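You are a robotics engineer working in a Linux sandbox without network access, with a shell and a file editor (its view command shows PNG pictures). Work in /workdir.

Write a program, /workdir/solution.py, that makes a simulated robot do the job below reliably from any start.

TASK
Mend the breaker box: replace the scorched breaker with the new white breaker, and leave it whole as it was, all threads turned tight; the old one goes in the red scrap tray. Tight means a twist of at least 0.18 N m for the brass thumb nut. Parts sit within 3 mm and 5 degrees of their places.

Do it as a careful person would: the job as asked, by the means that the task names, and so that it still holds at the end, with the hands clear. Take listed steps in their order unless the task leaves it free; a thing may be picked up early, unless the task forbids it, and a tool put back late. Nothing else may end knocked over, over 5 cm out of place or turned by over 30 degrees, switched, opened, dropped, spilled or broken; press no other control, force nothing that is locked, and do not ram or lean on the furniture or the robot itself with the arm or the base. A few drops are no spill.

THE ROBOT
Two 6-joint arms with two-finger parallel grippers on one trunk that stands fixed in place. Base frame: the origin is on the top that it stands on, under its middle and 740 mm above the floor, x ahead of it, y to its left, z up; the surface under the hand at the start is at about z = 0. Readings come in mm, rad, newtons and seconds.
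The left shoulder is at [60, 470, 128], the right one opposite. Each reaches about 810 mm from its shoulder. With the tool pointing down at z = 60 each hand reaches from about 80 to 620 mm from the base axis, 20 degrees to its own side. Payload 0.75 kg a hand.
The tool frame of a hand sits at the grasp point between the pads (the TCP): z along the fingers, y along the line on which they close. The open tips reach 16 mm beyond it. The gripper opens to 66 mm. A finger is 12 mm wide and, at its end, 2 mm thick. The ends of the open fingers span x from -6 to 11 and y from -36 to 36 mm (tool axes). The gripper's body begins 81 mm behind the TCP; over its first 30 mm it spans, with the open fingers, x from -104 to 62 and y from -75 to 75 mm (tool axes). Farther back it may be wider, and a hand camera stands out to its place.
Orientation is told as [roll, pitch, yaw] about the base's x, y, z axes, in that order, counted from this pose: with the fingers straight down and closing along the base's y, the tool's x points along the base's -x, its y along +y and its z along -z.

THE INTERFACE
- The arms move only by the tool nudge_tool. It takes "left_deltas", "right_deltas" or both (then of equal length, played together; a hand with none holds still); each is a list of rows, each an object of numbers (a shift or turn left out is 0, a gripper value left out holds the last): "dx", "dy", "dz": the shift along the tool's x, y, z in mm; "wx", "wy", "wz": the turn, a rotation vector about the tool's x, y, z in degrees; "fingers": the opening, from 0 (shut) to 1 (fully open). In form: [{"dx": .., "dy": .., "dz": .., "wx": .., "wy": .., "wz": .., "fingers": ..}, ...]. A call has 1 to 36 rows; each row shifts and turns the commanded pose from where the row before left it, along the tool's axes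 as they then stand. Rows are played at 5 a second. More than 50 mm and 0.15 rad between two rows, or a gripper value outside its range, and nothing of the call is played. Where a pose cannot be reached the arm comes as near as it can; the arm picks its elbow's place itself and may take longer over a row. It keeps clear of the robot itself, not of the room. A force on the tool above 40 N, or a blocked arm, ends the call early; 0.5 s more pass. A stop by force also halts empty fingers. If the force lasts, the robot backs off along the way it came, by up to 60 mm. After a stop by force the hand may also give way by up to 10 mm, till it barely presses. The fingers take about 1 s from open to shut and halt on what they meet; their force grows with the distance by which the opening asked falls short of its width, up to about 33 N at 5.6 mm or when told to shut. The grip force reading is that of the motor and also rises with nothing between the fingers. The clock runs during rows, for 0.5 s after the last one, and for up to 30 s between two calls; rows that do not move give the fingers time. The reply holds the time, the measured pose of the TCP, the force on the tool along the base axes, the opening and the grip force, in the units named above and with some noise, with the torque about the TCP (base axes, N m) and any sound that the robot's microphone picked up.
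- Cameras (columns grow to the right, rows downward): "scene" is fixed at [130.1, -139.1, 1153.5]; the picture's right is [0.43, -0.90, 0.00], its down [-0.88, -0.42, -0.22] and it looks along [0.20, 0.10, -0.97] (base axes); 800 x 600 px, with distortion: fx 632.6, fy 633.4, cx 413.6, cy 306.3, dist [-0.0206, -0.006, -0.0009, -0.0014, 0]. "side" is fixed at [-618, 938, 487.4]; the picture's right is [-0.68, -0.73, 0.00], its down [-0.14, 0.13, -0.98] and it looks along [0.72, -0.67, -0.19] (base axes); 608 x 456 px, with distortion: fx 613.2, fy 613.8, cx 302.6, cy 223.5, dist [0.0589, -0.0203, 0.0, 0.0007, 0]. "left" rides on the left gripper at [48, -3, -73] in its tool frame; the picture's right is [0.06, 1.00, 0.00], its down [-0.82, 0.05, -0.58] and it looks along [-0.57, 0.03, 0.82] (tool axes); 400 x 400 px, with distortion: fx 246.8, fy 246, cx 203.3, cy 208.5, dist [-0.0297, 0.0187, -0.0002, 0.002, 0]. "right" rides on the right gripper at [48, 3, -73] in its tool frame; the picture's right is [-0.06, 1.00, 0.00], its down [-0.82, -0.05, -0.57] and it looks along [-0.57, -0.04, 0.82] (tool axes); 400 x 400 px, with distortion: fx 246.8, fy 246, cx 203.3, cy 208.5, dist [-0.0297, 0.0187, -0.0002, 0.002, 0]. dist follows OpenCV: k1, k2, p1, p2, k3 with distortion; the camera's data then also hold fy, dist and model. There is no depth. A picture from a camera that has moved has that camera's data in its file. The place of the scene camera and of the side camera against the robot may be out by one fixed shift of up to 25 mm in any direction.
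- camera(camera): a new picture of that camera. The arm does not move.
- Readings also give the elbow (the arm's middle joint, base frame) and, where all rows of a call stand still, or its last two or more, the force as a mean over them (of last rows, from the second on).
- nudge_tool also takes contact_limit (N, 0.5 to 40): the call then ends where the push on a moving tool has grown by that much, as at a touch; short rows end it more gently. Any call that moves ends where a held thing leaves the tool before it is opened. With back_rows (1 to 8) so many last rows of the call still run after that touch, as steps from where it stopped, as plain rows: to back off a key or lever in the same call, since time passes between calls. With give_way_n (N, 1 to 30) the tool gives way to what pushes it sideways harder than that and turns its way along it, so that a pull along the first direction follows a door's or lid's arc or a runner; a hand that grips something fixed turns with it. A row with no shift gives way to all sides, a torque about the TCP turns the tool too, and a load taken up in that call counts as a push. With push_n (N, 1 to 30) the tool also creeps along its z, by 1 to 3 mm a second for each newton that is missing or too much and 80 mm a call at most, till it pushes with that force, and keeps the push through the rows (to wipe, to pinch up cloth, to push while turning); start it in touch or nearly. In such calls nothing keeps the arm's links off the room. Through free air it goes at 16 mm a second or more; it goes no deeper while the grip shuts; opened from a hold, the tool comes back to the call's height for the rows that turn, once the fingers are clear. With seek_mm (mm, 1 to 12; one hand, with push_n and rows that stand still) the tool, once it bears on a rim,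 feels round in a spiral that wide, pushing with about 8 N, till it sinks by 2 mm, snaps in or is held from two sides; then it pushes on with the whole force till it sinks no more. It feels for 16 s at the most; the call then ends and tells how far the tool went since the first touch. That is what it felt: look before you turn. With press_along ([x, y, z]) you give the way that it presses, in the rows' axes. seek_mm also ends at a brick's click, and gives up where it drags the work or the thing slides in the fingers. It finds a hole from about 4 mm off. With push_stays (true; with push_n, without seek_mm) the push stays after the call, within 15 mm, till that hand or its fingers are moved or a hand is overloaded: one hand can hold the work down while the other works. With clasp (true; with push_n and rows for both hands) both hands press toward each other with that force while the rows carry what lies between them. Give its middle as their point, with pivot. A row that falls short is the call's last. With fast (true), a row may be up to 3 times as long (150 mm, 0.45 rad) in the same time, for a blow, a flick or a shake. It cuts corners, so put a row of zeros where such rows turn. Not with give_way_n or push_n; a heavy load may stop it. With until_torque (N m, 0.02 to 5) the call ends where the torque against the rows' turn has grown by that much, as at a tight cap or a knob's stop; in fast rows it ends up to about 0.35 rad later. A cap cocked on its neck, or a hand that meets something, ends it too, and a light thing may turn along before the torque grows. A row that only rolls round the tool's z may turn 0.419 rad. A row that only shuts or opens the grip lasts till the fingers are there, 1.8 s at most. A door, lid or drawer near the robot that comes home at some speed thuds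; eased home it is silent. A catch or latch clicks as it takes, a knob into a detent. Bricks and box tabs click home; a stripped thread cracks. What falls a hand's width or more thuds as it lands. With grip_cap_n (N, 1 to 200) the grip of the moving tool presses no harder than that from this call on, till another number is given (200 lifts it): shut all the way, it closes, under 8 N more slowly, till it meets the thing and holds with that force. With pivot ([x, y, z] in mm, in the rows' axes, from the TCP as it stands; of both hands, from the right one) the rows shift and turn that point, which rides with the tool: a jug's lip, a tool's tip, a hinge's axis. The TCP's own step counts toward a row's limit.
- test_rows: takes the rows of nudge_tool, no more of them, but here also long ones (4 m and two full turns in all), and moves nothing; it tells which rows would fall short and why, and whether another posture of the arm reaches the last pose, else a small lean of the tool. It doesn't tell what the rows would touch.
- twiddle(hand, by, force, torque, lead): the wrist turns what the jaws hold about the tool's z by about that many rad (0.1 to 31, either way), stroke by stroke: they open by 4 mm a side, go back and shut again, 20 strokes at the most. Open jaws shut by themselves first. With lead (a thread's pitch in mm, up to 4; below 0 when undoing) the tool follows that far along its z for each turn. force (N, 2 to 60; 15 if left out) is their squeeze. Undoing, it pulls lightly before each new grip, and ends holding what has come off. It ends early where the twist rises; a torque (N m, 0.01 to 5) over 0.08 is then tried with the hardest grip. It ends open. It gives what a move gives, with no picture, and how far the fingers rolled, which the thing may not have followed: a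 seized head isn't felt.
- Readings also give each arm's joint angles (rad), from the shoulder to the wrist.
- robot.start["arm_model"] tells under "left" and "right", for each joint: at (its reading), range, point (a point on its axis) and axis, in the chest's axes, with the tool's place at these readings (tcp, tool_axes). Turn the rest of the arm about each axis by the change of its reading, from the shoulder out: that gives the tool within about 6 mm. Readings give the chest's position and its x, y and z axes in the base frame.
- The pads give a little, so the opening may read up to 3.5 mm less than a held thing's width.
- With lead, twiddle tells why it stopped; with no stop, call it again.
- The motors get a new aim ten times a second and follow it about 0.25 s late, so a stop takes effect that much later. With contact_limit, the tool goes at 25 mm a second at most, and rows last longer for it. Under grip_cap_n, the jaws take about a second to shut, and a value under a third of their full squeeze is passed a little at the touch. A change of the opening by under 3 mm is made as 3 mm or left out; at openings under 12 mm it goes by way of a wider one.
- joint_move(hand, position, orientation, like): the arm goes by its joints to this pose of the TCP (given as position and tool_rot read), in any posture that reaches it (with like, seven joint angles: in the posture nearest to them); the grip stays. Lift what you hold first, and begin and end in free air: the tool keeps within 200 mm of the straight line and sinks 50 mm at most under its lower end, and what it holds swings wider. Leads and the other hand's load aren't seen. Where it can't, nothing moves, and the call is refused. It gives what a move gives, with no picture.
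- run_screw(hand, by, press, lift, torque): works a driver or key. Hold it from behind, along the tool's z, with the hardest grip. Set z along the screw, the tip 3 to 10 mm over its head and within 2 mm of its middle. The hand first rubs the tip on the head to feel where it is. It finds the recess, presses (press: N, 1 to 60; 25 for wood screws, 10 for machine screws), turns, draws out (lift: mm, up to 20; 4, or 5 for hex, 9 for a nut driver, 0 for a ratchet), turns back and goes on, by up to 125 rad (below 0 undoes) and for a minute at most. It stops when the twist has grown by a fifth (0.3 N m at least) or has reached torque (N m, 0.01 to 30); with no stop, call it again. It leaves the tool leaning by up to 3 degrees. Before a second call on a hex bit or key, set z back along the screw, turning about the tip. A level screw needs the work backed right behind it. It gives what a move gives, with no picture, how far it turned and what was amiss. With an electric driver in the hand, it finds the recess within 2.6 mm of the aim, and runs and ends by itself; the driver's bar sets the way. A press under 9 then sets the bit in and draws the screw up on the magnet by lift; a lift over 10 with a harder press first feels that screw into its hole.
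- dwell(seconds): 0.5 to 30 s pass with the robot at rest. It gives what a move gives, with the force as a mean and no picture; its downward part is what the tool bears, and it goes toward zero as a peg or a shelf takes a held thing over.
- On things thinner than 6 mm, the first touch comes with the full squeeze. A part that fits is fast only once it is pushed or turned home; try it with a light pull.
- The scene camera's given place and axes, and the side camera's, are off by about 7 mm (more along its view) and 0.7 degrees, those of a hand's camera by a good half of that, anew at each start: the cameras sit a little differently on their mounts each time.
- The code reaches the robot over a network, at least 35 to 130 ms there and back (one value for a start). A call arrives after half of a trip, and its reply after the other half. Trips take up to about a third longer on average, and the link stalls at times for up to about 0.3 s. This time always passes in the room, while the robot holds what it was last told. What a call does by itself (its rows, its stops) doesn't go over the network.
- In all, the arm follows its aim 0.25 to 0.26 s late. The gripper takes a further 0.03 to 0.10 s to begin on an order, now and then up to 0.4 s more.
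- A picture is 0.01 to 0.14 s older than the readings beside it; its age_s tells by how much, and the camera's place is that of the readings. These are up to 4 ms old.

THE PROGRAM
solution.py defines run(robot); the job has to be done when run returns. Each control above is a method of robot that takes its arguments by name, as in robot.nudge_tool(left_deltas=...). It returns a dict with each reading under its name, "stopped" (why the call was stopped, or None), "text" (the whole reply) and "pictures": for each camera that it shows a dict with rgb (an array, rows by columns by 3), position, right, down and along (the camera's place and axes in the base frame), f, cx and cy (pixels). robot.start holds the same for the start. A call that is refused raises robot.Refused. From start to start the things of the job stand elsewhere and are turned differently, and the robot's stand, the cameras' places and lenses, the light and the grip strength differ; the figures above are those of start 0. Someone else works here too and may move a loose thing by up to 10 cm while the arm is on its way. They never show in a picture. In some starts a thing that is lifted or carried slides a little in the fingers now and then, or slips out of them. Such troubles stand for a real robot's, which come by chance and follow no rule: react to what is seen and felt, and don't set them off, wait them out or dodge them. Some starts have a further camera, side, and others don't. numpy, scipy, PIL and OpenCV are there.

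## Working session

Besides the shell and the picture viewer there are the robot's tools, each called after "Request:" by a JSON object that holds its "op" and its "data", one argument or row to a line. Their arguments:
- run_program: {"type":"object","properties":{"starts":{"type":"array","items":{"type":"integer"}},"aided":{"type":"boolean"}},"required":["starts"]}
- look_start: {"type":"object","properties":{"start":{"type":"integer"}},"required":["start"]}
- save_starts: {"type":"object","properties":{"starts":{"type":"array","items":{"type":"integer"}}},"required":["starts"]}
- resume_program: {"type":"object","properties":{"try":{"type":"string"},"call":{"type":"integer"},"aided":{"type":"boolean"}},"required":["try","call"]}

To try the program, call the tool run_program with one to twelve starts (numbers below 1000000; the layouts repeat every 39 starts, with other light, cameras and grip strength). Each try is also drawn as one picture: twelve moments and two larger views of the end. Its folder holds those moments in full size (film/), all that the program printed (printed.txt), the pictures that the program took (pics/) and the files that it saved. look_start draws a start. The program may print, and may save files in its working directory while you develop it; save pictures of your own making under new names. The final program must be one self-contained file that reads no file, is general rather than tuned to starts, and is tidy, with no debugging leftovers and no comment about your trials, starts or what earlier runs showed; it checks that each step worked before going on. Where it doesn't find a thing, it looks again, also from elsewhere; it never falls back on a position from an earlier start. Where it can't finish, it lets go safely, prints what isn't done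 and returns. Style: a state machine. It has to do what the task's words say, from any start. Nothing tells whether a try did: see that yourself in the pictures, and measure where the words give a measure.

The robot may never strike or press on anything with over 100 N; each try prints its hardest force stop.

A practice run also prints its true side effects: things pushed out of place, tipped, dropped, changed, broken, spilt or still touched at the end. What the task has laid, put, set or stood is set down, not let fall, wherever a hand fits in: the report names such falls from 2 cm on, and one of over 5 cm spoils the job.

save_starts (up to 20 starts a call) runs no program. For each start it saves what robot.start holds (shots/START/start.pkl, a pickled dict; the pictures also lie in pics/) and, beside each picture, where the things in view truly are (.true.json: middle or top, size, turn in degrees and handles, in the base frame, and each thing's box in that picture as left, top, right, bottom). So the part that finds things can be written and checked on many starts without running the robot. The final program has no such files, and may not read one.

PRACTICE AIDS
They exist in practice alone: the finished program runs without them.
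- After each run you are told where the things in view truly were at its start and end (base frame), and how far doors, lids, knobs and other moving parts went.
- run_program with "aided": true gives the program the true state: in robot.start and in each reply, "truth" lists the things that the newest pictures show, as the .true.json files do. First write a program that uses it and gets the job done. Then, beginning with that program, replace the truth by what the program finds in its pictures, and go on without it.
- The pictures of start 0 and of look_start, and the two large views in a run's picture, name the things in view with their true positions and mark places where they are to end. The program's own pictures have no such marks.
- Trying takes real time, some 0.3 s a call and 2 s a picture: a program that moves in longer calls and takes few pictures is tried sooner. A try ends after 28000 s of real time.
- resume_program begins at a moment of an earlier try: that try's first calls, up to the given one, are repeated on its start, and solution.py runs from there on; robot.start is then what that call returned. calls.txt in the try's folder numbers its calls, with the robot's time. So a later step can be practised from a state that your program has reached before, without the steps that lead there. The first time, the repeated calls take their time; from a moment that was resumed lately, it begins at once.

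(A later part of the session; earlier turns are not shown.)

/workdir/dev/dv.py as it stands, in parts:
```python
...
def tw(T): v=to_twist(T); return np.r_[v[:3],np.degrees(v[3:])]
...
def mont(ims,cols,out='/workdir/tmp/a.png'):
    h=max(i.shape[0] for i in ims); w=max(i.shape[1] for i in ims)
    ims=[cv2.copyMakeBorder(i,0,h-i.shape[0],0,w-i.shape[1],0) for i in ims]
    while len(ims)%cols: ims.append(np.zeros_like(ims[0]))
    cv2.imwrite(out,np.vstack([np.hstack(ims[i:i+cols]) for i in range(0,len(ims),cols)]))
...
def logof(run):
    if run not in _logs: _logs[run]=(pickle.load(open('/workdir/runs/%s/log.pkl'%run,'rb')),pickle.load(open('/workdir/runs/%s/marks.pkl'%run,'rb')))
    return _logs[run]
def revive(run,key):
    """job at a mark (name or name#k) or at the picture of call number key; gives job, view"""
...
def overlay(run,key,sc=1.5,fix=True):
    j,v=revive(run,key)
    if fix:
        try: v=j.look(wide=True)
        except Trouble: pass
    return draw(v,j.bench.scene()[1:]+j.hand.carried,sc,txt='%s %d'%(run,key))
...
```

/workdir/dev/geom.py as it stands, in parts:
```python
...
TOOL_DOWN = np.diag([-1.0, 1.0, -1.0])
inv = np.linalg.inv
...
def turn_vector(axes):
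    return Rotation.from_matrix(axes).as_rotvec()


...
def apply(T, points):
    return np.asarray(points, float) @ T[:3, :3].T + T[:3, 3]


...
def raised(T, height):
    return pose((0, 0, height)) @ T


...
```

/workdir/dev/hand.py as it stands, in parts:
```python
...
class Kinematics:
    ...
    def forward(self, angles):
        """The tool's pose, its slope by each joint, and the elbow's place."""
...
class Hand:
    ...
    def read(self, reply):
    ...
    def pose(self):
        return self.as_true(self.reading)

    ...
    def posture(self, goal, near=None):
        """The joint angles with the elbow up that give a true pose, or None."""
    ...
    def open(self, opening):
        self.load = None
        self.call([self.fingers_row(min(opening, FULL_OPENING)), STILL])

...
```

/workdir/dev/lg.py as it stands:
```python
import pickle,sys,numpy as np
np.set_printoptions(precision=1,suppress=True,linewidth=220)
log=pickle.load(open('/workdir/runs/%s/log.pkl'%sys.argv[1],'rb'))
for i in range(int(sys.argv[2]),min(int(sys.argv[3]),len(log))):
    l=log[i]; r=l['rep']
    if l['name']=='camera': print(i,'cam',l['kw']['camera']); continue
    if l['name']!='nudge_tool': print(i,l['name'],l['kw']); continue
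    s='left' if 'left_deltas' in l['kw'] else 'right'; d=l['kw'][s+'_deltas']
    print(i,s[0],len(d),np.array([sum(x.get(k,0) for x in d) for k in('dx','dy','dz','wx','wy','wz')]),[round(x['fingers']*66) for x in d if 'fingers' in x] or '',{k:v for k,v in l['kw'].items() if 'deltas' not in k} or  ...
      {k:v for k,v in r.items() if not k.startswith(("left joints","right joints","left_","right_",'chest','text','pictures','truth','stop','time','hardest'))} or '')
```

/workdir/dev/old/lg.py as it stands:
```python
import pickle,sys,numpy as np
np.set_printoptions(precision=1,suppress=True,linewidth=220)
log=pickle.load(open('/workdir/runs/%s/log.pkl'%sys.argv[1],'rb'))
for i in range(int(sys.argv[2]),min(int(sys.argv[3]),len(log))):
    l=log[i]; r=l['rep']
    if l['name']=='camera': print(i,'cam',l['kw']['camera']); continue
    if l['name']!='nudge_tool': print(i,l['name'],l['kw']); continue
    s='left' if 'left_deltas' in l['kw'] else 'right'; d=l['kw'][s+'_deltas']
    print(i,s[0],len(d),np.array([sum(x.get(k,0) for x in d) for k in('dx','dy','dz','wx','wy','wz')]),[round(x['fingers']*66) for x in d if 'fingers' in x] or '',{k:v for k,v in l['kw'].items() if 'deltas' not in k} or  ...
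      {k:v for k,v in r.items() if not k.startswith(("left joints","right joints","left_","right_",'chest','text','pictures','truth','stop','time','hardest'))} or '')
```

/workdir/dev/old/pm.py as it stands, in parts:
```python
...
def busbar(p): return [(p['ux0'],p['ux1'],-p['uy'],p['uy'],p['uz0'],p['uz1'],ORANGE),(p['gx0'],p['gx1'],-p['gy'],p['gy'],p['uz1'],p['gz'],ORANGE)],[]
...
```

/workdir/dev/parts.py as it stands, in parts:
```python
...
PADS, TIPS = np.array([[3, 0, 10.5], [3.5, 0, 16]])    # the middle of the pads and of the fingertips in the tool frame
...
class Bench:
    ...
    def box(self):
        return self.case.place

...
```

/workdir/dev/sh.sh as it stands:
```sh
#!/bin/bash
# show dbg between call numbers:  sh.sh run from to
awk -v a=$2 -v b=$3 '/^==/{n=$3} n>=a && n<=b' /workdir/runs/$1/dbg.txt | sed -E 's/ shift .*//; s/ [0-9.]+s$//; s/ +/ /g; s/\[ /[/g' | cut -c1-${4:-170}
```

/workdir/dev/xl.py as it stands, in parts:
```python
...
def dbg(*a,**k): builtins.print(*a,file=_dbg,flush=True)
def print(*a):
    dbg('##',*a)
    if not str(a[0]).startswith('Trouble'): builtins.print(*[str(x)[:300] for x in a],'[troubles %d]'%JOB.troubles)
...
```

```bash
cd /workdir; dev/sh.sh 022_start20 365 615 190 | grep -v '^ [0-9]* \(box\)'
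```

```text
== lift:busbar 368 t 566.6
 370 busbar 0.83 55 [-3.5 1.1 -0.1 -0.8 14.6 -0.5] tilt 22
 true [([187.0, -7.0, 35.0], -90.0, 22)]
== insert:busbar 370 t 568.7
 373 busbar 0.96 65 [-5.5 -0.3 0.5 -0.9 12.2 0.1] tilt 2
 375 busbar 0.70 49 [-6.4 -1.1 1. 0.5 15.5 1.4] tilt 3
 377 busbar 0.97 65 [-5.8 0.8 0.7 -0.1 14.1 -1. ] tilt 2
 379 busbar 0.40 27 [-1.5 0.2 0. -0.3 0.6 2.7] tilt 14
 383 busbar 0.65 17 [1.5 -0.3 0. 0.3 -6.4 0.5] tilt 20
 sink False 6 [0.3 -0.1 13.4 -0.4 0.1 -0. ] [2.1 0.6 7.3 0.2 -0.5 0.3] [-0.2 -0.6 8.1]
 ! 392 {'the right tool went since the first touch': [-2.9, 0.2, -3.4]}
 push 6 {'seek_mm': 2} d [-2.9 0.1 -3.2] F [-5.3 -11.3 11.3] at [-1.1 1.2 4.1 1. 0. 0.6]
 sink True 0 [-1.1 1.2 4.1 1. 0. 0.6] [-1.1 1.2 4.1 1. 0. 0.6] [-5.3 -11.3 11.3]
 true [([349.0, -45.0, 75.0], -90.0, 1)]
== press_home:busbar 392 t 609.5
 push 10 d [0.4 0.1 -0.1] F [-3.9 -9.3 12.7] at [-0.7 1.2 4. 0.9 0.1 -0.2]
 push 16 d [0. 0.2 -0.2] F [-4.8 -7.5 19. ] at [-0.7 1.4 3.8 0.9 -0. -0.1]
 push 23 d [0.1 0.1 -0.1] F [-7.6 -11.4 24.8] at [-0.5 1.6 3.7 0.9 -0.1 0.1]
 push 30 d [-0.1 0.1 0. ] F [-7.3 -12.7 31.1] at [-0.4 1.8 3.7 1.1 -0.6 0.1]
 push 1 d [0.1 0. 0.7] F [-1.1 -6.6 4.5] at [-0.8 1.6 4.4 0.9 0.3 -0.5]
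 398 busbar 0.78 14 [3.1 -1.4 -5.9 -0.4 2.6 0.4] tilt 11
## Trouble: the busbar does not go home.
 true [([349.0, -45.0, 75.0], -91.0, 0)]
== recover:busbar 398 t 620.6
 true [([346.0, -38.0, 101.0], -92.0, 1)]
== insert:busbar 400 t 625.6
 403 busbar 0.97 66 [-0.1 -0.3 0.3 -0.8 -0.5 -0.3] tilt 1
 405 busbar 1.00 67 [-0.2 0.1 -0.1 -0.4 0.9 -0.3] tilt 1
 409 busbar 0.97 65 [-0.2 0.1 0.2 0.2 0.1 0.2] tilt 1
 412 busbar 0.97 34 [-0.1 -0. -0. -0.1 0.4 -0.2] tilt 1
 416 busbar 1.00 30 [-0.1 -0.1 0.1 0.2 -0.1 0.2] tilt 0
 sink True 9 [-0.2 0.3 12.8 -0. 0. 0.1] [-0.1 0.3 5. 0.5 -0.5 0.1] [0.8 4.1 12.4]
 true [([348.0, -46.0, 75.0], -90.0, 1)]
== press_home:busbar 425 t 661.1
 push 10 d [0.1 0. 0. ] F [0. 2.9 13.9] at [0. 0.3 5. 0.5 -0.5 0.1]
 push 16 d [0.1 -0.2 -0.1] F [-4.5 -3.4 19.2] at [0.3 0.1 4.9 0.5 -0.8 0.1]
 push 23 d [0. 0.1 -0.1] F [-4.3 -2.8 24.7] at [0.5 0.2 4.8 0.5 -1.1 -0. ]
 push 30 d [0. 0. -0.1] F [-5. -3.8 32.4] at [0.6 0.3 4.7 0.6 -1.3 0.1]
 push 1 d [-0.1 -0.3 0.4] F [-1.2 -1.2 4.5] at [-0.1 -0.4 5.1 0.1 -0.4 -0.2]
 431 busbar 1.00 22 [-0.2 0.2 -0. 0.1 0.5 -0.1] tilt 0
## Trouble: the busbar does not go home.
 true [([348.0, -46.0, 75.0], -90.0, 1)]
== recover:busbar 431 t 672.3
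 true [([350.0, -45.0, 95.0], -91.0, 2)]
== insert:busbar 433 t 679.4
 437 busbar 1.00 67 [-0.5 -0.1 -0. 0.4 1.8 0.3] tilt 2
 439 busbar 0.99 67 [-0.2 -0.2 0. 0.2 0.5 0.2] tilt 1
 442 busbar 0.99 67 [-0.1 0.1 0. 0.1 0.5 0.1] tilt 1
 447 busbar 0.97 37 [-0. 0.1 0. -0.2 -0.2 -0.4] tilt 0
 453 busbar 0.97 32 [-0.1 0.1 0. -0. 0. -0. ] tilt 0
 settle 7 [-0.5 0.4 -1.3 0. -0. -0.1]
 sink False 8 [0.5 -0.4 14.3 -0. 0. 0.1] [-0.5 -0.5 7.4 -0.4 -0.7 1.3] [1.2 1.7 11. ]
 ! 469 {'stopped': 'stopped in row 8 (right hand): it sank and bears again, or is held from two sides; the commanded pose is now the measured one', 'the right tool went since the first touch
 push 6 {'seek_mm': 2} d [0. -0.1 -1.8] F [-1.8 -2. -0.3] at [-0.8 -0.4 5.6 0.1 -0.3 -0.6]
 sink True 2 [-0.8 -0.4 5.6 0.1 -0.3 -0.6] [-0.6 0.5 5.3 0.3 0.2 -0.3] [-7.6 -9. 12.3]
 true [([349.0, -45.0, 75.0], -90.0, 1)]
== press_home:busbar 471 t 733.6
 push 10 d [0.1 0.1 0. ] F [-8.6 -9.1 13.8] at [-0.4 0.6 5.3 0.4 0. -0.2]
 push 16 d [0. 0.2 -0.2] F [-8.5 -8.1 17.3] at [-0.3 0.8 5.1 0.4 -0.1 -0.2]
 push 23 d [0.1 0.1 -0.1] F [-10.7 -9.7 24. ] at [-0. 0.9 5. 0.4 -0.4 -0.2]
 push 30 d [0.1 0.1 0. ] F [-14.5 -15.1 32.9] at [0.3 1.1 5. 0.5 -0.7 -0.1]
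 push 1 d [0.3 0.2 0.5] F [-5.7 -7.6 2.8] at [0.1 1. 5.5 0.1 0.1 0.1]
 477 busbar 0.96 23 [1.2 -1. -1.3 -0.3 2.7 -0.5] tilt 3
## Trouble: the busbar does not go home.
 true [([349.0, -45.0, 75.0], -90.0, 0)]
== recover:busbar 477 t 744.7
 true [([347.0, -47.0, 104.0], -90.0, 0)]
== insert:busbar 479 t 751.7
 482 busbar 1.00 68 [-0.4 -0.4 0. 0.6 1.5 0.7] tilt 2
 484 busbar 0.94 64 [0. -0.2 -0.1 -0. 0.4 -0. ] tilt 1
 488 busbar 0.99 68 [-0.2 0.3 0.1 -0.1 0.1 -0.3] tilt 0
 493 busbar 0.90 65 [0.1 0.1 -0.1 -0.2 -0.4 -0.3] tilt 0
 settle 9 [-0.2 -0.1 -1.4 -0.3 -0.1 -0.4]
 503 busbar 0.97 33 [-0.2 0.1 0.1 -0.1 0.2 -0.3] tilt 0
 sink False 12 [-0.3 0. 15.2 0.1 0.5 -0. ] [0.7 -0.6 7.3 -0.4 -1.1 0.2] [-1. 0.6 12.8]
 ! 519 {'the right tool went since the first touch': [-0.3, 0.2, -2.2], 'heard': 'pop'}
 push 6 {'seek_mm': 2} d [-0.1 0.4 -2. ] F [0.1 -4.5 7.1] at [-0.2 -0.5 5.2 -0.9 0.2 -1.4]
 sink True 1 [-0.2 -0.5 5.2 -0.9 0.2 -1.4] [0. -0.2 5.2 -0.9 0.2 -1.1] [-2. -3.4 10.3]
 true [([349.0, -46.0, 75.0], -91.0, 1)]
== press_home:busbar 520 t 817.7
 push 10 d [0.2 0.1 -0.1] F [-2.4 -6.1 11.8] at [-0. 0.1 5.1 -0.6 0.6 -1.1]
 push 16 d [-0.1 0.4 -0.2] F [-2.5 -6.3 18.2] at [-0.1 0.6 4.9 -0.4 0.6 -0.8]
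 push 23 d [0.2 0.2 -0.3] F [-5.8 -9.3 26.2] at [0.2 0.9 4.6 -0.2 0.4 -1. ]
 ! 524 {'heard': 'snap'}
 push 30 d [0.1 0. -0.2] F [-7.3 -12. 31. ] at [0.6 1. 4.4 -0.1 -0. -0.9]
 push 1 d [-0.1 -0.6 0.8] F [-1.9 -7.6 4.4] at [-0. -0. 5.2 -0.8 0.8 -0.9]
 true [([365.0, -45.0, 34.0], -90.0, 180)]
== fasten: 528 t 832.8
 532 main switch 0.79 175 [-0.1 -0.9 0.5 -0.8 0.1 -0.2]
 push 2 {'rows': 10} d [0.2 0.4 -7.7] F [6. 11.5 6.3] at None
 push 10 d [0. -0.1 0. ] F [3. 3.9 14.3] at None
 push 16 d [-0.1 -0.1 0. ] F [-0.8 -3.1 19.7] at None
 push 23 d [0. 0.1 0. ] F [-4.7 -8. 26.5] at None
 push 30 d [0. 0. 0.] F [-5.1 -10. 35.3] at None
 push 1 d [0.2 0.3 0.1] F [-4.7 -9.3 6.7] at None
 550 lighting breaker 0.71 147 [0.2 -0.4 -0.9 -0.5 -0.5 -0.1]
 push 2 {'rows': 10} d [0.6 0.4 -6.6] F [4.3 5.8 2.1] at None
 push 10 d [0.3 0.5 -1.4] F [1.7 2.3 14. ] at None
 push 16 d [0. -0.1 0. ] F [-1.7 -3. 18.8] at None
 push 23 d [0. 0. 0.] F [-4.2 -5.6 26.3] at None
 push 30 d [0. 0. 0.] F [-5.6 -7.9 32.5] at None
 push 1 d [-0.2 -0.3 0.1] F [-4. -5.4 4.5] at None
 564 new breaker 0.89 140 [-0.3 -1. -0.2 -0.9 0.4 0.1]
 push 2 {'rows': 10} d [0.3 0.3 -7.6] F [6.8 10.8 5.1] at None
 push 10 d [-0.2 -0.1 0. ] F [1.8 2.7 13.7] at None
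 push 16 d [0. -0.1 0. ] F [-3.1 -5.2 17.9] at None
 push 23 d [0. 0. 0.] F [-4.7 -8. 25.4] at None
 push 30 d [0. 0.1 0. ] F [-4.1 -10.6 34. ] at None
 push 1 d [0.2 0.1 0.1] F [-4.5 -7.3 4.4] at None
 push 2 {'rows': 10} d [1.5 2.2 -7.7] F [4.9 6.4 1.9] at None
 push 10 d [1.2 1.9 -19.7] F [2.3 2. 14.4] at None
 push 16 d [0. 0. 0.] F [-0.7 -0.5 19.2] at None
 push 23 d [0. 0. 0.] F [-2.4 -5.1 26.2] at None
 push 30 d [0. 0.1 -0.1] F [-6.5 -10.5 32.4] at None
 push 1 d [-0.1 -0.3 0.2] F [-4. -6.3 5.6] at None
== take:cover 593 t 940.0
 grip right lean 0 True open 23.0 tilt 1 yaw 90
 597 cover 0.77 207 [-2.5 0.7 -1.1 -0.2 1. 0.5]
 599 cover 0.56 99 [1. -0. -1.3 0.6 0.6 -0.6]
 603 cover 0.73 88 [1.3 -0.1 2.3 -0.5 -0.6 -0.1]
 settle 8 [0.9 -0.4 -0.2 -1. -0.2 -0.2]
== lift:cover 612 t 961.0
 614 cover 0.79 77 [0.5 0.4 0.7 -0.2 0. 0.2]
 true [([107.0, -194.0, 49.0], -90.0, 1)]
== insert:cover 614 t 963.0
 ! 615 {'the right upper arm leant on something, up to 32 N': ''}
 ! 616 {'the right upper arm leant on something, up to 38 N': ''}
 617 cover 0.68 66 [-0.1 0.2 -0.3 -0.3 0.3 -0.2]
 619 cover 0.68 66 [0.1 0.1 -0. -0.3 0.2 -0. ]
 623 cover 0.64 61 [-0.1 0. 0.1 -0.2 0.2 0. ]
 625 cover 0.63 61 [0.1 0. 0. -0.2 0.2 0. ]
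 630 cover 0.76 71 [0.1 0.2 -0. 1. 0.2 0.2]
 sink False 7 [0.4 0.2 28. 0. 0.1 -0.5] [2.1 2.1 21.4 1. -0.9 0.1] [4. 9. 7.7]
 ! 643 {'the right tool went since the first touch': [0.4, 1.0, -4.9]}
 push 6 {'seek_mm': 2} d [0.7 1.1 -4.5] F [2.8 4.8 11. ] at [2.8 5.3 16.9 3.4 -0.9 0.1]
 sink False 2 [2.8 5.3 16.9 3.4 -0.9 0.1] [2.9 5.4 16. 3.6 -1.2 0. ] [1.2 2. 9.8]
## Trouble: the cover does not go into its place.
 true [([318.0, -39.0, 99.0], -90.0, 2)]
```

```bash
cd /workdir; grep -l leant runs/02*/dbg.txt; grep -h leant runs/02*/dbg.txt; python3 dev/lg.py 022_start20 610 620; python3 - <<'E'
import pickle
log=pickle.load(open('/workdir/runs/022_start20/log.pkl','rb'))
for i in (298,330,340,345,350,373,398,431,477,532):
    for k in range(i,i+12):
        tr=log[k]['rep'].get('truth')
        if tr and log[k]['name']=='camera':
            print(k,[(x['name'].split()[-2][:5],x['centre'],x['yaw'],x['tilt']) for x in tr if x['name'].split()[-1] in('breaker','switch','case')]); break
print(log[615]['rep']['text'])
print(log[616]['rep']['text'])
E
dev/sh.sh 022_start20 255 365 190 | grep -v '^ [0-9]* \(box\)'; ls runs/022_start20
```

```text
runs/022_start20/dbg.txt
   ! 615 {'the right upper arm leant on something, up to 32 N': ''}
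   ! 616 {'the right upper arm leant on something, up to 38 N': ''}
610 r 1 [ 0.1  1.2 -0.  -0.4  0.  -0.1]   -> [51.4, -186.3, 53.5] [ 2.2 -2.2 85.2] F [-0.7, 5.8, -1.2] tz 0.04 w 23.1 958.3  
611 r 1 [-3.2  0.6 -0.  -0.2 -0.9 -0.1]   -> [50.1, -184.4, 53.7] [ 2.5 -2.8 85.6] F [-0.2, 4.8, 0.0] tz 0.02 w 23.1 959.2  
612 r 3 [-1.9  0.3 -2.  -0.  -0.2 -0.1] [0] {'grip_cap_n': 200.0} -> [50.0, -184.1, 53.8] [ 2.5 -2.9 85.6] F [-0.7, -0.2, -1.0] tz -0.05 w 9.2 961.0  
613 r 7 [  1.3   0.1 -27.7   0.1  -1.1   0. ]   -> [49.9, -189.1, 78.5] [ 2.5 -3.5 85.6] F [0.2, 0.8, -6.9] tz -0.08 w 9.2 963.0  
614 cam right
615 r 6 [  33.1   -1.9 -107.2    0.4   -0.6    0.7]   -> [52.7, -228.7, 177.5] [ 2.1 -3.2 85.2] F [-1.0, 7.9, -7.4] tz -0.01 w 9.2 966.1  {'the right upper arm leant on something, up to 32 N': ''}
616 r 15 [-192.5 -186.1    0.9    1.7    1.2   -1.2]   -> [253.4, -54.0, 194.5] [ 1.1 -3.4 85.7] F [-4.9, -10.8, -5.5] tz -0.02 w 9.2 969.7  {'the right upper arm leant on something, up to 38 N': ''}
617 cam right
618 r 6 [-20.7 -14.7  65.7  -1.3   0.6  -1.1]   -> [268.5, -30.4, 129.0] [ 2.3 -2.6 87.3] F [-5.9, -9.9, -2.9] tz -0.02 w 9.2 972.0  
619 cam right
302 [('main', [317.0, -10.0, 57.0], -90.0, 0), ('white', [242.0, -190.0, 67.0], -72.0, 1), ('light', [317.0, -82.0, 57.0], -90.0, 0), ('scorc', [433.0, -365.0, 53.0], -90.0, 0), ('break', [317.0, -46.0, 51.0], -90.0, 0)]
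339 [('main', [317.0, -10.0, 57.0], -90.0, 0), ('white', [318.0, -46.0, 74.0], -90.0, 1), ('light', [317.0, -82.0, 57.0], -90.0, 0), ('scorc', [433.0, -365.0, 53.0], -90.0, 0), ('break', [317.0, -46.0, 51.0], -90.0, 0)]
355 [('main', [317.0, -10.0, 57.0], -90.0, 0), ('white', [317.0, -46.0, 57.0], -90.0, 0), ('light', [317.0, -82.0, 57.0], -90.0, 0), ('scorc', [433.0, -365.0, 53.0], -90.0, 0), ('break', [317.0, -46.0, 51.0], -90.0, 0)]
355 [('main', [317.0, -10.0, 57.0], -90.0, 0), ('white', [317.0, -46.0, 57.0], -90.0, 0), ('light', [317.0, -82.0, 57.0], -90.0, 0), ('scorc', [433.0, -365.0, 53.0], -90.0, 0), ('break', [317.0, -46.0, 51.0], -90.0, 0)]
373 [('main', [317.0, -10.0, 57.0], -90.0, 0), ('white', [317.0, -46.0, 57.0], -90.0, 0), ('light', [317.0, -82.0, 57.0], -90.0, 0), ('scorc', [433.0, -365.0, 53.0], -90.0, 0), ('break', [317.0, -46.0, 51.0], -90.0, 0)]
398 [('main', [318.0, -9.0, 57.0], -90.0, 0), ('white', [318.0, -45.0, 57.0], -90.0, 0), ('light', [317.0, -81.0, 57.0], -90.0, 0), ('scorc', [433.0, -365.0, 53.0], -90.0, 0), ('break', [318.0, -45.0, 51.0], -90.0, 0)]
431 [('main', [318.0, -9.0, 57.0], -90.0, 0), ('white', [317.0, -46.0, 57.0], -90.0, 0), ('light', [317.0, -81.0, 57.0], -90.0, 0), ('scorc', [433.0, -365.0, 53.0], -90.0, 0), ('break', [317.0, -46.0, 51.0], -90.0, 0)]
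477 [('main', [318.0, -9.0, 57.0], -90.0, 0), ('white', [318.0, -45.0, 57.0], -90.0, 0), ('light', [317.0, -81.0, 57.0], -90.0, 0), ('scorc', [433.0, -365.0, 53.0], -90.0, 0), ('break', [318.0, -45.0, 51.0], -90.0, 0)]
532 [('main', [318.0, -9.0, 57.0], -90.0, 0), ('white', [318.0, -45.0, 57.0], -90.0, 0), ('light', [317.0, -81.0, 57.0], -90.0, 0), ('scorc', [433.0, -365.0, 53.0], -90.0, 0), ('break', [318.0, -45.0, 51.0], -90.0, 0)]
time_s: 966.1
left_position: [309.0, 451.2, 287.1]
left_tool_rot: [0.003, 0.059, 0.115]
left_contact_force: [-0.2, 0.9, -0.2]
left_wrist_torque: [0.0, -0.04, -0.01]
left_grip_width: 34.3
left_grip_force: 0.0
left_joint angles: [0.07, -0.305, 0.0, 1.693, 0.009, 1.813, 0.185]
left_elbow: [26.0, 471.8, 432.0]
right_position: [52.7, -228.7, 177.5]
right_tool_rot: [0.037, -0.056, 1.487]
right_contact_force: [-1.0, 7.9, -7.4]
right_wrist_torque: [0.19, 0.1, -0.01]
right_grip_width: 9.2
right_grip_force: 32.7
right_joint angles: [1.574, -0.415, 0.0, 2.152, 0.033, 1.346, 0.08]
right_elbow: [60.1, -536.1, 426.9]
right joints allow a turn about the tool's z of: [2.967, -3.142]
the right upper arm leant on something, up to 32 N
chest position: [-0.1, 0.1, 128.0]
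chest axes: [[1.0, 0.0, 0.0], [0.0, 1.0, -0.0001], [0.0, 0.0001, 1.0]]
hardest press of base, trunk or arm so far: 32 N
time_s: 969.7
left_position: [309.0, 451.2, 287.1]
left_tool_rot: [0.003, 0.059, 0.115]
left_contact_force: [-0.4, 0.1, 0.8]
left_wrist_torque: [0.02, 0.0, 0.01]
left_grip_width: 34.3
left_grip_force: 0.1
left_joint angles: [0.07, -0.305, 0.0, 1.693, 0.009, 1.813, 0.185]
left_elbow: [26.0, 471.8, 432.0]
right_position: [253.4, -54.0, 194.5]
right_tool_rot: [0.019, -0.059, 1.495]
right_contact_force: [-4.9, -10.8, -5.5]
right_wrist_torque: [0.13, -0.05, -0.02]
right_grip_width: 9.2
right_grip_force: 32.7
right_joint angles: [1.119, 0.312, 0.0, 1.262, 0.04, 1.518, -0.379]
right_elbow: [125.0, -336.1, 395.1]
right joints allow a turn about the tool's z of: [3.316, -2.618]
the right upper arm leant on something, up to 38 N
chest position: [-0.1, -0.0, 128.0]
chest axes: [[1.0, 0.0, 0.0], [0.0, 1.0, 0.0], [0.0, 0.0, 1.0]]
hardest press of base, trunk or arm so far: 38 N
== lift:scorched 269 t 450.6
 ! 270 {'heard': 'pop'}
 272 scorched breaker 0.72 155 [0.1 -0.1 0.3 0.3 0.2 0.2]
 true [([315.0, -46.0, 138.0], -90.0, 0)]
== scrap:scorched 272 t 455.1
 spot [435.2 -365.1 16. ] tilt 0 hand 1
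 275 scorched breaker 0.71 153 [-0. -0. -0.1 0.3 0.2 -0.1]
 275 scrap tray 0.84 41 [-3.9 2.9 0.4 -0. -0. -0.2]
 spot [431.2 -362.2 16. ] tilt 0 hand 1
 277 scorched breaker 0.70 152 [0.1 -0. -0.1 0.3 0.1 0. ]
 push 2 {'rows': 10} d [1.2 0.3 -8. ] F [1.9 0.8 5.1] at [114.7 -319.5 -3.9 -0. -0. -0.4]
 287 scrap tray 1.00 140 [-1. 1.5 -4.7 -0.2 -0.2 0.3]
 287 scorched breaker 0.86 190 [0.3 1.4 0.5 0. -0.2 0.6]
 true [([433.0, -365.0, 53.0], -90.0, 0)]
== take:new 287 t 477.0
 grip right lean 0 True open 58.5 tilt 0 yaw 109
 291 new breaker 0.89 201 [2.1 0.5 -1.2 0.1 -0.3 0.2]
 293 new breaker 0.91 245 [0.1 -0. 0.2 0.1 0.2 0.1]
 296 new breaker 0.83 191 [0.2 0.1 -0.1 0.2 -0. 0.2]
== lift:new 300 t 493.5
 302 new breaker 0.79 184 [-0.2 -0.6 0.2 0. 0.3 0.1]
 true [([242.0, -190.0, 67.0], -72.0, 1)]
== insert:new 302 t 495.5
 305 new breaker 0.77 179 [-0.1 -0. 0. 0. 0.4 0.2]
 307 new breaker 0.77 180 [-0. -0. 0. 0. 0.4 0. ]
 311 new breaker 0.79 185 [0. 0. -0. 0. 0.3 -0. ]
 314 new breaker 0.79 185 [-0. -0. -0. 0. 0.4 0. ]
 316 new breaker 0.75 175 [-0. -0. -0. -0. 0.4 -0. ]
 325 new breaker 0.74 160 [0.1 0. -0.1 0.1 0.3 0. ]
 339 new breaker 0.72 159 [0.2 0. -0.2 0.1 0. -0. ]
 sink True 27 [0.1 -0.4 77. 0.1 -0.2 0. ] [0.1 0.9 3.7 0.2 0. -0.1] [-0.9 -2.7 -0.5]
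 true [([317.0, -45.0, 60.0], -90.0, 0)]
== press_home:new 343 t 530.9
 push 10 d [0.3 0. -2.5] F [-1.7 -4.3 8.8] at [0.3 1.1 1.2 0.3 0.1 -0.1]
 push 16 d [0.1 0.1 -0.2] F [1.4 -2.1 16.6] at [0.5 1.5 1. 0.6 -0. -0.1]
 ! 346 {'heard': 'pop, snap'}
 push 23 d [-0.4 0.2 -0.8] F [-3.8 -9.1 23.7] at [0.3 2. 0.2 0.9 -0.2 -0.1]
 ! 347 {'heard': 'snap'}
 push 1 d [0. -0.4 -0.1] F [-2.6 -5.3 5.4] at [-0. 1. 0.1 0.3 0.1 -0.1]
 true [([317.0, -46.0, 57.0], -90.0, 0)]
== take:busbar 350 t 543.9
 grip right lean -8 True open 53.0 tilt 1 yaw 1
 355 busbar 0.77 71 [-0.5 0.3 0.4 -0.3 0.4 -0.1] tilt 7
 357 busbar 0.99 93 [0.1 -0.2 -0.3 0. 0. 0.1] tilt 7
 363 busbar 0.99 80 [0.2 0.3 0.2 -0. 0.1 -0.2] tilt 8
calls.txt
dbg.txt
film
film.png
log.pkl
marks.pkl
pics
printed.txt
solution.py
```

```bash
cd /workdir; python3 - <<'E'
exec(open('/workdir/dev/dv.py').read())
run='022_start20'
for k in (363,370,416,431,477):
    j,v=revive(run,k); h=j.hand; print(k,'tool in busbar',tw(inv(h.grasp)@pose(PADS)@pose(axes=TOOL_DOWN)), 'pads',apply(inv(h.grasp),PADS))
j,_=revive(run,'insert:cover'); h=j.hand
print(np.degrees(h.sag),np.degrees(h.play),np.degrees(h.aim-h.angles),h.shift,h.arm.forward(h.angles)[2])
for key in ('take:cover','lift:cover'):
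    j,_=revive(run,key); h=j.hand; print(key,np.degrees(h.sag),np.degrees(h.play),np.degrees(h.aim-h.angles),h.shift,h.arm.forward(h.angles)[2])
log,_=logof(run)
for i in range(594,617):
    r=log[i]['rep']
    if 'right_elbow' in r: print(i,r['right_elbow'],r['right_position'],r['right_contact_force'])
mont([overlay(run,k,1.3) for k in (363,370,416,431,477,532)],3)
E
```

```text
363 tool in busbar [-0.   0.6 55.6  0.2 -0.2 90.4] pads [-0.   0.6 55.6]
370 tool in busbar [ 2.8  0.7 23.8  0.4 -7.6  0.1] pads [ 2.8  0.7 23.8]
416 tool in busbar [  0.2  -0.6  24.4   1.8 -22.8   0.7] pads [ 0.2 -0.6 24.4]
431 tool in busbar [  0.2  -0.6  24.4   1.8 -22.8   0.7] pads [ 0.2 -0.6 24.4]
477 tool in busbar [ -0.1  -0.3  24.3   1.2 -25.5   0.7] pads [-0.1 -0.3 24.3]
[ -0.6 -13.3  -6.4  -1.4  18.    0. ] [0.1 0.4 1.  0.1 0.4 0.1] [ -0.6 -11.9  -8.3  -1.4  18.1  -0.1] [-1.4 -0.5 -2.9] [  60.  -458.2  433.7]
take:cover [-0.  -0.3 -0.2  0.6  0.  -0.5] [0.2 0.6 0.5 0.3 0.2 0.2] [ 0.1 -0.9 -0.7  0.7  0.3 -0.3] [ 0.3 -0.8 -1.4] [ 148.9 -376.9  405.5]
lift:cover [-0.  -0.7  0.   0.8 -0.2 -0.4] [0.1 0.7 0.5 0.2 0.2 0.2] [-0.1 -0.7  0.1  0.9 -0.2 -0.6] [ 0.2 -0.8 -3.1] [ 140.3 -308.1  374.8]
594 [60.1, -443.1, 433.1] [53.4, -153.7, 117.3] [0.7, 8.2, 0.7]
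595 [60.1, -443.1, 433.1] [53.3, -154.3, 117.0] [1.2, 4.5, -0.8]
596 [59.9, -462.0, 434.1] [50.4, -185.2, 109.4] [0.9, 8.6, 0.2]
598 [60.2, -433.1, 431.9] [48.9, -171.6, 73.7] [-0.3, 1.7, 4.3]
600 [60.0, -447.2, 433.0] [49.5, -184.1, 75.5] [-0.8, 7.0, -0.3]
601 [60.1, -451.0, 433.0] [51.2, -185.5, 77.3] [1.1, 7.2, -1.7]
602 [60.0, -424.2, 430.1] [49.9, -175.5, 50.4] [1.1, -0.1, 4.8]
604 [60.1, -431.0, 431.1] [50.9, -185.5, 51.3] [0.3, 6.8, -2.7]
605 [59.9, -433.1, 431.8] [51.2, -187.0, 52.1] [0.4, 7.5, -3.1]
606 [60.0, -433.9, 431.9] [51.2, -182.9, 53.1] [0.3, 7.3, -2.1]
607 [60.1, -435.1, 432.2] [50.7, -186.1, 54.0] [-0.4, 6.1, -3.0]
608 [60.1, -435.1, 432.2] [50.8, -183.4, 53.8] [0.0, 7.7, -1.1]
609 [59.9, -436.0, 431.8] [52.2, -185.5, 53.5] [0.5, 7.8, -2.6]
610 [59.9, -436.0, 431.8] [51.4, -186.3, 53.5] [-0.7, 5.8, -1.2]
611 [59.9, -436.0, 431.8] [50.1, -184.4, 53.7] [-0.2, 4.8, 0.0]
612 [59.9, -436.0, 431.8] [50.0, -184.1, 53.8] [-0.7, -0.2, -1.0]
613 [60.1, -458.1, 433.9] [49.9, -189.1, 78.5] [0.2, 0.8, -6.9]
615 [60.1, -536.1, 426.9] [52.7, -228.7, 177.5] [-1.0, 7.9, -7.4]
616 [125.0, -336.1, 395.1] [253.4, -54.0, 194.5] [-4.9, -10.8, -5.5]
```

View /workdir/tmp/a.png

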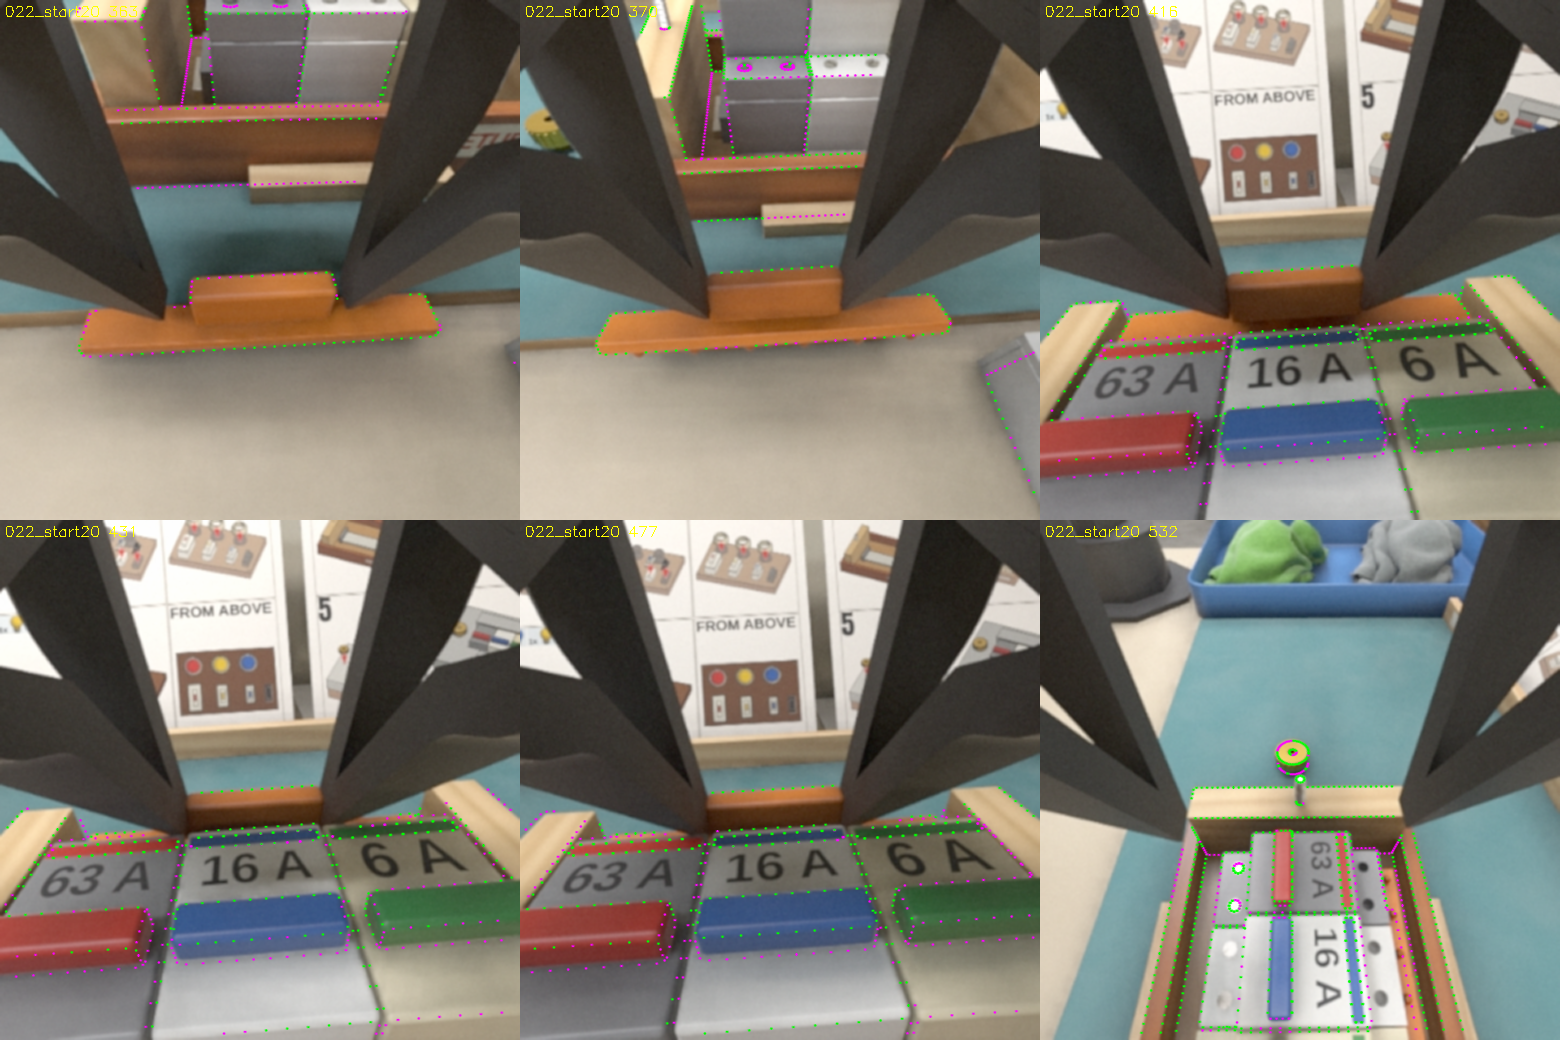

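```bash
cd /workdir; python3 - <<'E'
exec(open('/workdir/dev/dv.py').read())
run='022_start20'
log,marks=logof(run)
for i,l in enumerate(log):
    if 'snap' in l and 470<i<660:
        h=pickle.loads(l['snap'])[1]['right']; print(i,np.degrees(h['sag']),np.degrees(h['play']))
# worst sag in all runs
for run in sorted(os.listdir('/workdir/runs')):
    if not run.startswith('022'): continue
    marks=pickle.load(open('/workdir/runs/%s/marks.pkl'%run,'rb'))
    a=[(np.abs(np.degrees(pickle.loads(m[2])[1][s]['sag'])).max(),m[0],m[1],s) for m in marks for s in('left','right')]
    print(run,'%.1f %s %d %s'%max(a), 'first>4:',next(('%.1f %s %d %s'%x for x in a if x[0]>4),None))
j,_=revive('022_start20','take:busbar'); h=j.hand; b=j.bench
for lean in (-12,-8,-4,0,4,8):
    g=next(g for g in b.busbar.grips if g.lean==lean and g.fitting)
    out=[]
    for z in (0,28,60):
        a=h.posture(raised(b.box@b.busbar.home,z)@g.pose); out.append(None if a is None else np.degrees(a).round())
    print(lean,*out)
print(np.degrees(h.arm.range))
E
```

```text
477 [-0.4 -3.5 -3.8  1.1  4.8 -3.5] [0.1 0.8 1.  0.2 0.4 0.2]
482 [-0.4 -2.4 -5.4  1.   5.4 -3.5] [0.2 0.6 1.  0.2 0.5 0.2]
484 [-0.3 -3.1 -5.2  1.   5.4 -3.5] [0.2 0.6 1.  0.2 0.5 0.2]
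488 [-0.3 -3.4 -5.2  1.   5.4 -3.6] [0.2 0.7 1.  0.2 0.5 0.2]
493 [-0.3 -3.6 -5.2  1.   5.3 -3.5] [0.1 0.7 1.  0.2 0.5 0.1]
503 [-0.3 -3.6 -4.9  1.   5.3 -3.6] [0.1 0.7 1.  0.2 0.5 0.1]
532 [-1.  -1.7 -8.9 -0.4  8.5 -1. ] [0.1 0.8 0.9 0.2 0.5 0.1]
535 [-1.  -2.6 -7.5 -0.5  8.4 -1. ] [0.1 0.8 0.9 0.2 0.5 0.1]
550 [-1.3 -3.1 -9.2 -0.4 10.1 -1.5] [0.1 1.  1.  0.2 0.5 0.1]
553 [-1.4 -4.3 -7.7 -0.4  9.8 -1.4] [0.1 0.7 1.  0.2 0.5 0.1]
564 [ -1.3  -2.9 -10.2  -0.4  10.8  -1.6] [0.1 0.8 1.  0.2 0.5 0.1]
567 [-1.3 -4.3 -9.  -0.4 10.8 -1.5] [0.1 0.8 1.  0.2 0.5 0.1]
578 [ -1.3  -2.3 -13.2  -0.5  13.2  -1.3] [0.1 0.9 1.  0.2 0.5 0.1]
581 [ -1.3  -4.  -12.   -0.4  12.9  -1.4] [0.1 0.8 1.  0.2 0.5 0.1]
597 [-0.6 -9.3 -9.3 -0.8 16.8 -0.8] [0.1 0.8 1.  0.2 0.5 0.1]
599 [ -0.6 -11.6  -7.5  -0.9  17.2  -0.5] [0.1 0.5 1.  0.1 0.5 0.1]
603 [ -0.6 -13.   -6.3  -1.2  17.6  -0.2] [0.1 0.3 1.  0.1 0.5 0.1]
614 [ -0.6 -13.3  -6.4  -1.4  18.    0. ] [0.1 0.4 1.  0.1 0.4 0.1]
617 [ -1.2  -2.2 -14.9  -0.7  15.4  -1.5] [0.1 0.4 1.  0.1 0.4 0.1]
619 [ -1.2  -5.1 -12.6  -0.7  14.4  -1.1] [0.1 0.3 1.  0.1 0.5 0.1]
623 [ -1.2  -5.5 -12.1  -0.7  14.4  -1.2] [0.1 0.6 1.  0.1 0.5 0.1]
625 [ -1.2  -5.5 -12.1  -0.7  14.3  -1.2] [0.1 0.6 1.  0.1 0.5 0.1]
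630 [ -1.2  -6.1 -10.8  -0.7  14.3  -1.3] [0.1 0.7 1.  0.1 0.5 0.1]
652 [ -1.1  -0.4 -19.9  -1.2  19.8  -0.9] [0.2 0.6 1.  0.2 0.5 0.2]
654 [ -1.   -2.1 -16.8  -1.3  19.   -0.6] [0.1 0.8 1.  0.2 0.5 0.1]
658 [ -1.   -4.1 -15.8  -1.5  19.   -0.4] [0.1 0.8 1.  0.2 0.5 0.2]
022_start11 10.9 report: 931 right first>4: 4.4 take:cover 445 right
022_start12 9.0 tighten:left 846 right first>4: 5.8 lift:cover 462 right
022_start17 8.0 search:right 779 right first>4: 4.1 take:cover 423 right
022_start18 8.7 tighten:left 791 right first>4: 5.7 lift:cover 417 right
022_start19 11.5 tighten:left 846 right first>4: 4.0 press_home:busbar 427 right
022_start2 10.0 tighten:left 899 right first>4: 5.8 lift:cover 423 right
022_start20 36.1 report: 1179 right first>4: 4.8 press_home:busbar 471 right
022_start21 8.3 tighten:left 839 right first>4: 5.4 lift:cover 436 right
022_start22 12.5 report: 1086 right first>4: 4.5 press_home:busbar 465 right
022_start23 8.2 report: 844 right first>4: 5.2 lift:cover 425 right
022_start38 7.8 tighten:left 814 right first>4: 4.8 lift:cover 425 right
022_start9 11.1 recover:cover 612 right first>4: 4.3 lift:cover 431 right
-12 [59. 30. 73. -8. 70. 65.] [59. 29. 70. -8. 75. 65.] [59. 28. 65. -8. 81. 64.]
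-8 [57. 31. 71. -4. 73. 62.] [57. 30. 67. -4. 78. 62.] [57. 30. 62. -4. 84. 62.]
-4 [56. 33. 68. -1. 76. 60.] [56. 32. 64. -1. 81. 60.] [56. 32. 58. -1. 87. 60.]
0 [55. 35. 65.  3. 80. 58.] [55. 34. 61.  3. 84. 58.] [55. 34. 55.  3. 90. 58.]
4 [53. 37. 62.  6. 83. 56.] [53. 36. 58.  6. 88. 57.] [53. 36. 52.  6. 94. 57.]
8 [52. 39. 58. 10. 87. 55.] [52. 38. 54. 10. 92. 55.] [52. 38. 48. 10. 98. 56.]
[[-175.  175.]
 [-104.   70.]
 [   2.  178.]
 [-175.  175.]
 [-105.  126.]
 [-175.  175.]]
```

```bash
cd /workdir; python3 - <<'E'
exec(open('/workdir/dev/dv.py').read())
for run in ('022_start18','022_start23'):
    log,marks=logof(run); K={s:Kinematics(log[0]['rep'],s) for s in('left','right')}
    print(run)
    for m in marks:
        th,hs,d,side,part=pickle.loads(m[2]); h=hs[side]; k=K[side]
        if m[0].split(':')[0] not in('lift','press_home','tighten','park','scrap'): continue
        A=k.forward(h['angles']+h['sag'])[0]; B=k.forward(h['angles'])[0]
        print('  ',m[0],m[1],side[0],(A-B)[:3,3],np.degrees(turn_vector(A[:3,:3]@B[:3,:3].T)),end='\n')
E
```

```text
022_start18
   lift:left 105 l [ 0.1 -1.1  2. ] [-0.2 -0.1  0.4]
   park:left 108 l [ 0.4 -1.6  3.6] [-0.4 -0.2  0.4]
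   lift:right 180 r [1.2 0.6 2.6] [ 0.1 -0.1  0.4]
   park:right 183 r [1.5 0.6 3.9] [ 0.2 -0.2  0.4]
   lift:cover 205 r [ 1.1 -0.1  5.8] [0.6 0.  0.3]
   park:cover 208 r [1.2 0.3 6.8] [ 0.8 -0.   0.3]
   lift:busbar 232 r [ 1.8  1.  10. ] [ 0.8 -0.5  0.4]
   park:busbar 235 r [1.4 0.8 9.3] [ 0.7 -0.4  0.4]
   lift:scorched 260 r [ 0.1  0.1 13.8] [ 0.8 -0.2  0.3]
   scrap:scorched 263 r [-0.7 -1.9 14. ] [ 1.  -0.5  0.4]
   lift:new 288 r [ 3.2 -0.9 16.8] [ 0.4 -0.7  0.1]
   press_home:new 335 r [ 3.2  1.7 18.9] [ 1.2 -0.3  0.2]
   lift:busbar 356 r [ 0.   0.7 26.8] [1.1 0.2 0.2]
   press_home:busbar 396 r [ 1.3  1.3 27.2] [ 1.  -0.7  0.5]
   lift:cover 417 r [-0.1  0.8 31.5] [1.  0.5 0.1]
   press_home:cover 452 r [ 2.2  3.2 36.2] [ 1.6 -0.5  0.4]
   lift:right 474 r [ 4.9  1.5 38.9] [ 0.8 -0.8  0.1]
   press_home:right 504 r [ 1.7 -0.4 36.1] [ 0.5 -0.3  0.1]
   tighten:right 596 r [ 0.7 -1.7 37.7] [ 0.6 -0.3  0.3]
   lift:left 629 l [ 1.5 -1.2  7.4] [-0.1 -0.3  0.4]
   press_home:left 663 l [ 2.4 -3.   8.5] [-0.3 -0.3  0.4]
   tighten:left 791 l [-1.5  0.9  3.6] [0.3 0.1 0.2]
022_start23
   lift:left 94 l [ 0.5 -1.   0.2] [ 0.  -0.1  0.2]
   park:left 97 l [ 0.5 -0.6  3.3] [-0.4 -0.3  0.3]
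   lift:right 165 r [-0.2  0.2  3.8] [ 0.6 -0.1  0.3]
   park:right 168 r [-0.2 -0.1  4.6] [ 0.7 -0.1  0.4]
   lift:cover 197 r [-2.3  1.   9.4] [ 0.8 -0.   0.4]
   park:cover 200 r [-2.   0.4  9. ] [ 0.9 -0.   0.4]
   lift:busbar 230 r [-0.1  1.2  7.9] [ 0.9 -0.3  0.4]
   park:busbar 233 r [0.5 1.7 8.9] [ 1.  -0.3  0.3]
   lift:scorched 261 r [-3.1  1.8 13.8] [ 1.  -0.1  0.4]
   scrap:scorched 264 r [-3.3 -0.3 16.7] [ 1.4 -0.4  0.4]
   lift:new 293 r [-1.7  0.8 13.8] [ 0.4 -0.2  0.3]
   press_home:new 344 r [-1.3  4.5 20.2] [ 1.3 -0.4  0.4]
   lift:busbar 370 r [-3.4  3.3 28.3] [1.2 0.1 0.2]
   press_home:busbar 402 r [-1.8  3.7 26.9] [ 0.9 -0.4  0.3]
   lift:cover 425 r [-3.4  7.1 31.2] [1.4 0.3 0.3]
   press_home:cover 464 r [-0.6  7.7 37.4] [ 1.8 -0.8  0.5]
   lift:right 484 r [ 2.7  6.2 40.9] [ 1.  -1.   0.2]
   press_home:right 510 r [-0.3  6.3 39.4] [ 1.1 -0.7  0.4]
   tighten:right 635 r [ 0.   6.4 41.5] [ 1.2 -0.6  0.4]
   lift:left 668 l [0.6 0.1 7.6] [-0.  -0.2  0.3]
   press_home:left 693 l [ 1.2 -1.5  9.8] [-0.5 -0.3  0.3]
   tighten:left 814 l [ 1.2 -2.6 10.6] [-0.5 -0.4  0.3]
```

```bash
cd /workdir; grep -n -i "lean" dev/old/job0.py dev/old/job.py dev/old/parts.py dev/old/e[345].py | cut -c1-200 | head -20; for r in runs/022*; do echo -n "$(basename $r) "; python3 - $r <<'E'
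import sys,re
L=open(sys.argv[1]+'/dbg.txt').read().split('\n'); on=0; out=[]
for l in L:
    if l.startswith('=='): on=l.startswith(('== insert:busbar','== press_home:busbar')) ; 
    if on and 'sink' in l:
        v=re.findall(r'\[(.*?)\]',l); a=[float(x) for x in v[1].split()]; out.append('%s(%.1f %.1f %.1f)'%(l.split()[1][0],*a[:3]))
    if on and 'seek' in l and 'push' in l: out.append('seek')
    if on and l.startswith('##'): out.append('##')
print(' '.join(out))
E
done
```

```text
dev/old/job.py:9:EDGE_GAP, EDGE_SLIDE = 12.0, 4.5                       # the busbar is set down before the board and slid to lean on it
dev/old/job.py:281:                          [(0, lean, 0) for lean in range(-16, 17, 8)], enough=0.5)
dev/old/job.py:364:            grip = next(g for g in part.grips if g.lean == 0 and abs(wrap(hand_yaw(g.pose) - part.yaw)) < 1)
dev/old/job.py:372:            cost += abs(grip.lean) if grip.fitting else 40 + tilt_of(part.best_lying(inv(grip.pose)))
dev/old/parts.py:45:Grip = collections.namedtuple("Grip", "pose width lean fitting")     # pose: the tool's, in the frame of the part
dev/old/parts.py:48:def grips_at(point, yaws, width, most_lean, fitting=True):
dev/old/parts.py:50:    leans = np.arange(-most_lean, most_lean + 1, 4)
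dev/old/parts.py:51:    return [Grip(hand_pose(*point, yaw) @ turned(y=lean) @ pose(-PADS), width, lean, fitting and abs(lean) <= 12)
dev/old/parts.py:52:            for yaw in yaws for lean in leans]
dev/old/parts.py:104:        held = [hand_pose(0, 0, 0, 0) @ turned(y=lean) @ grasp for lean in range(-52, 53, 2)]
022_start11 F(1.4 1.7 10.9) seek F(2.4 5.2 8.4) ## T(0.9 1.1 5.3)
022_start12 F(1.3 0.7 15.5) seek F(-0.1 0.8 15.6) ## T(-0.5 -0.9 1.8)
022_start17 T(-1.1 0.9 2.9)
022_start18 T(-1.2 0.7 3.2)
022_start19 T(0.2 0.4 4.9)
022_start2 T(-0.5 0.2 3.4)
022_start20 F(2.1 0.6 7.3) seek T(-1.1 1.2 4.1) ## T(-0.1 0.3 5.0) ## F(-0.5 -0.5 7.4) seek T(-0.6 0.5 5.3) ## F(0.7 -0.6 7.3) seek T(0.0 -0.2 5.2)
022_start21 T(0.5 1.4 4.0)
022_start22 T(-0.0 0.8 3.2)
022_start23 F(0.1 -0.5 9.8) seek T(-1.1 1.2 2.8)
022_start38 T(-0.3 0.1 4.5)
022_start9 F(1.4 1.9 8.9) seek T(0.9 1.7 0.9)
```

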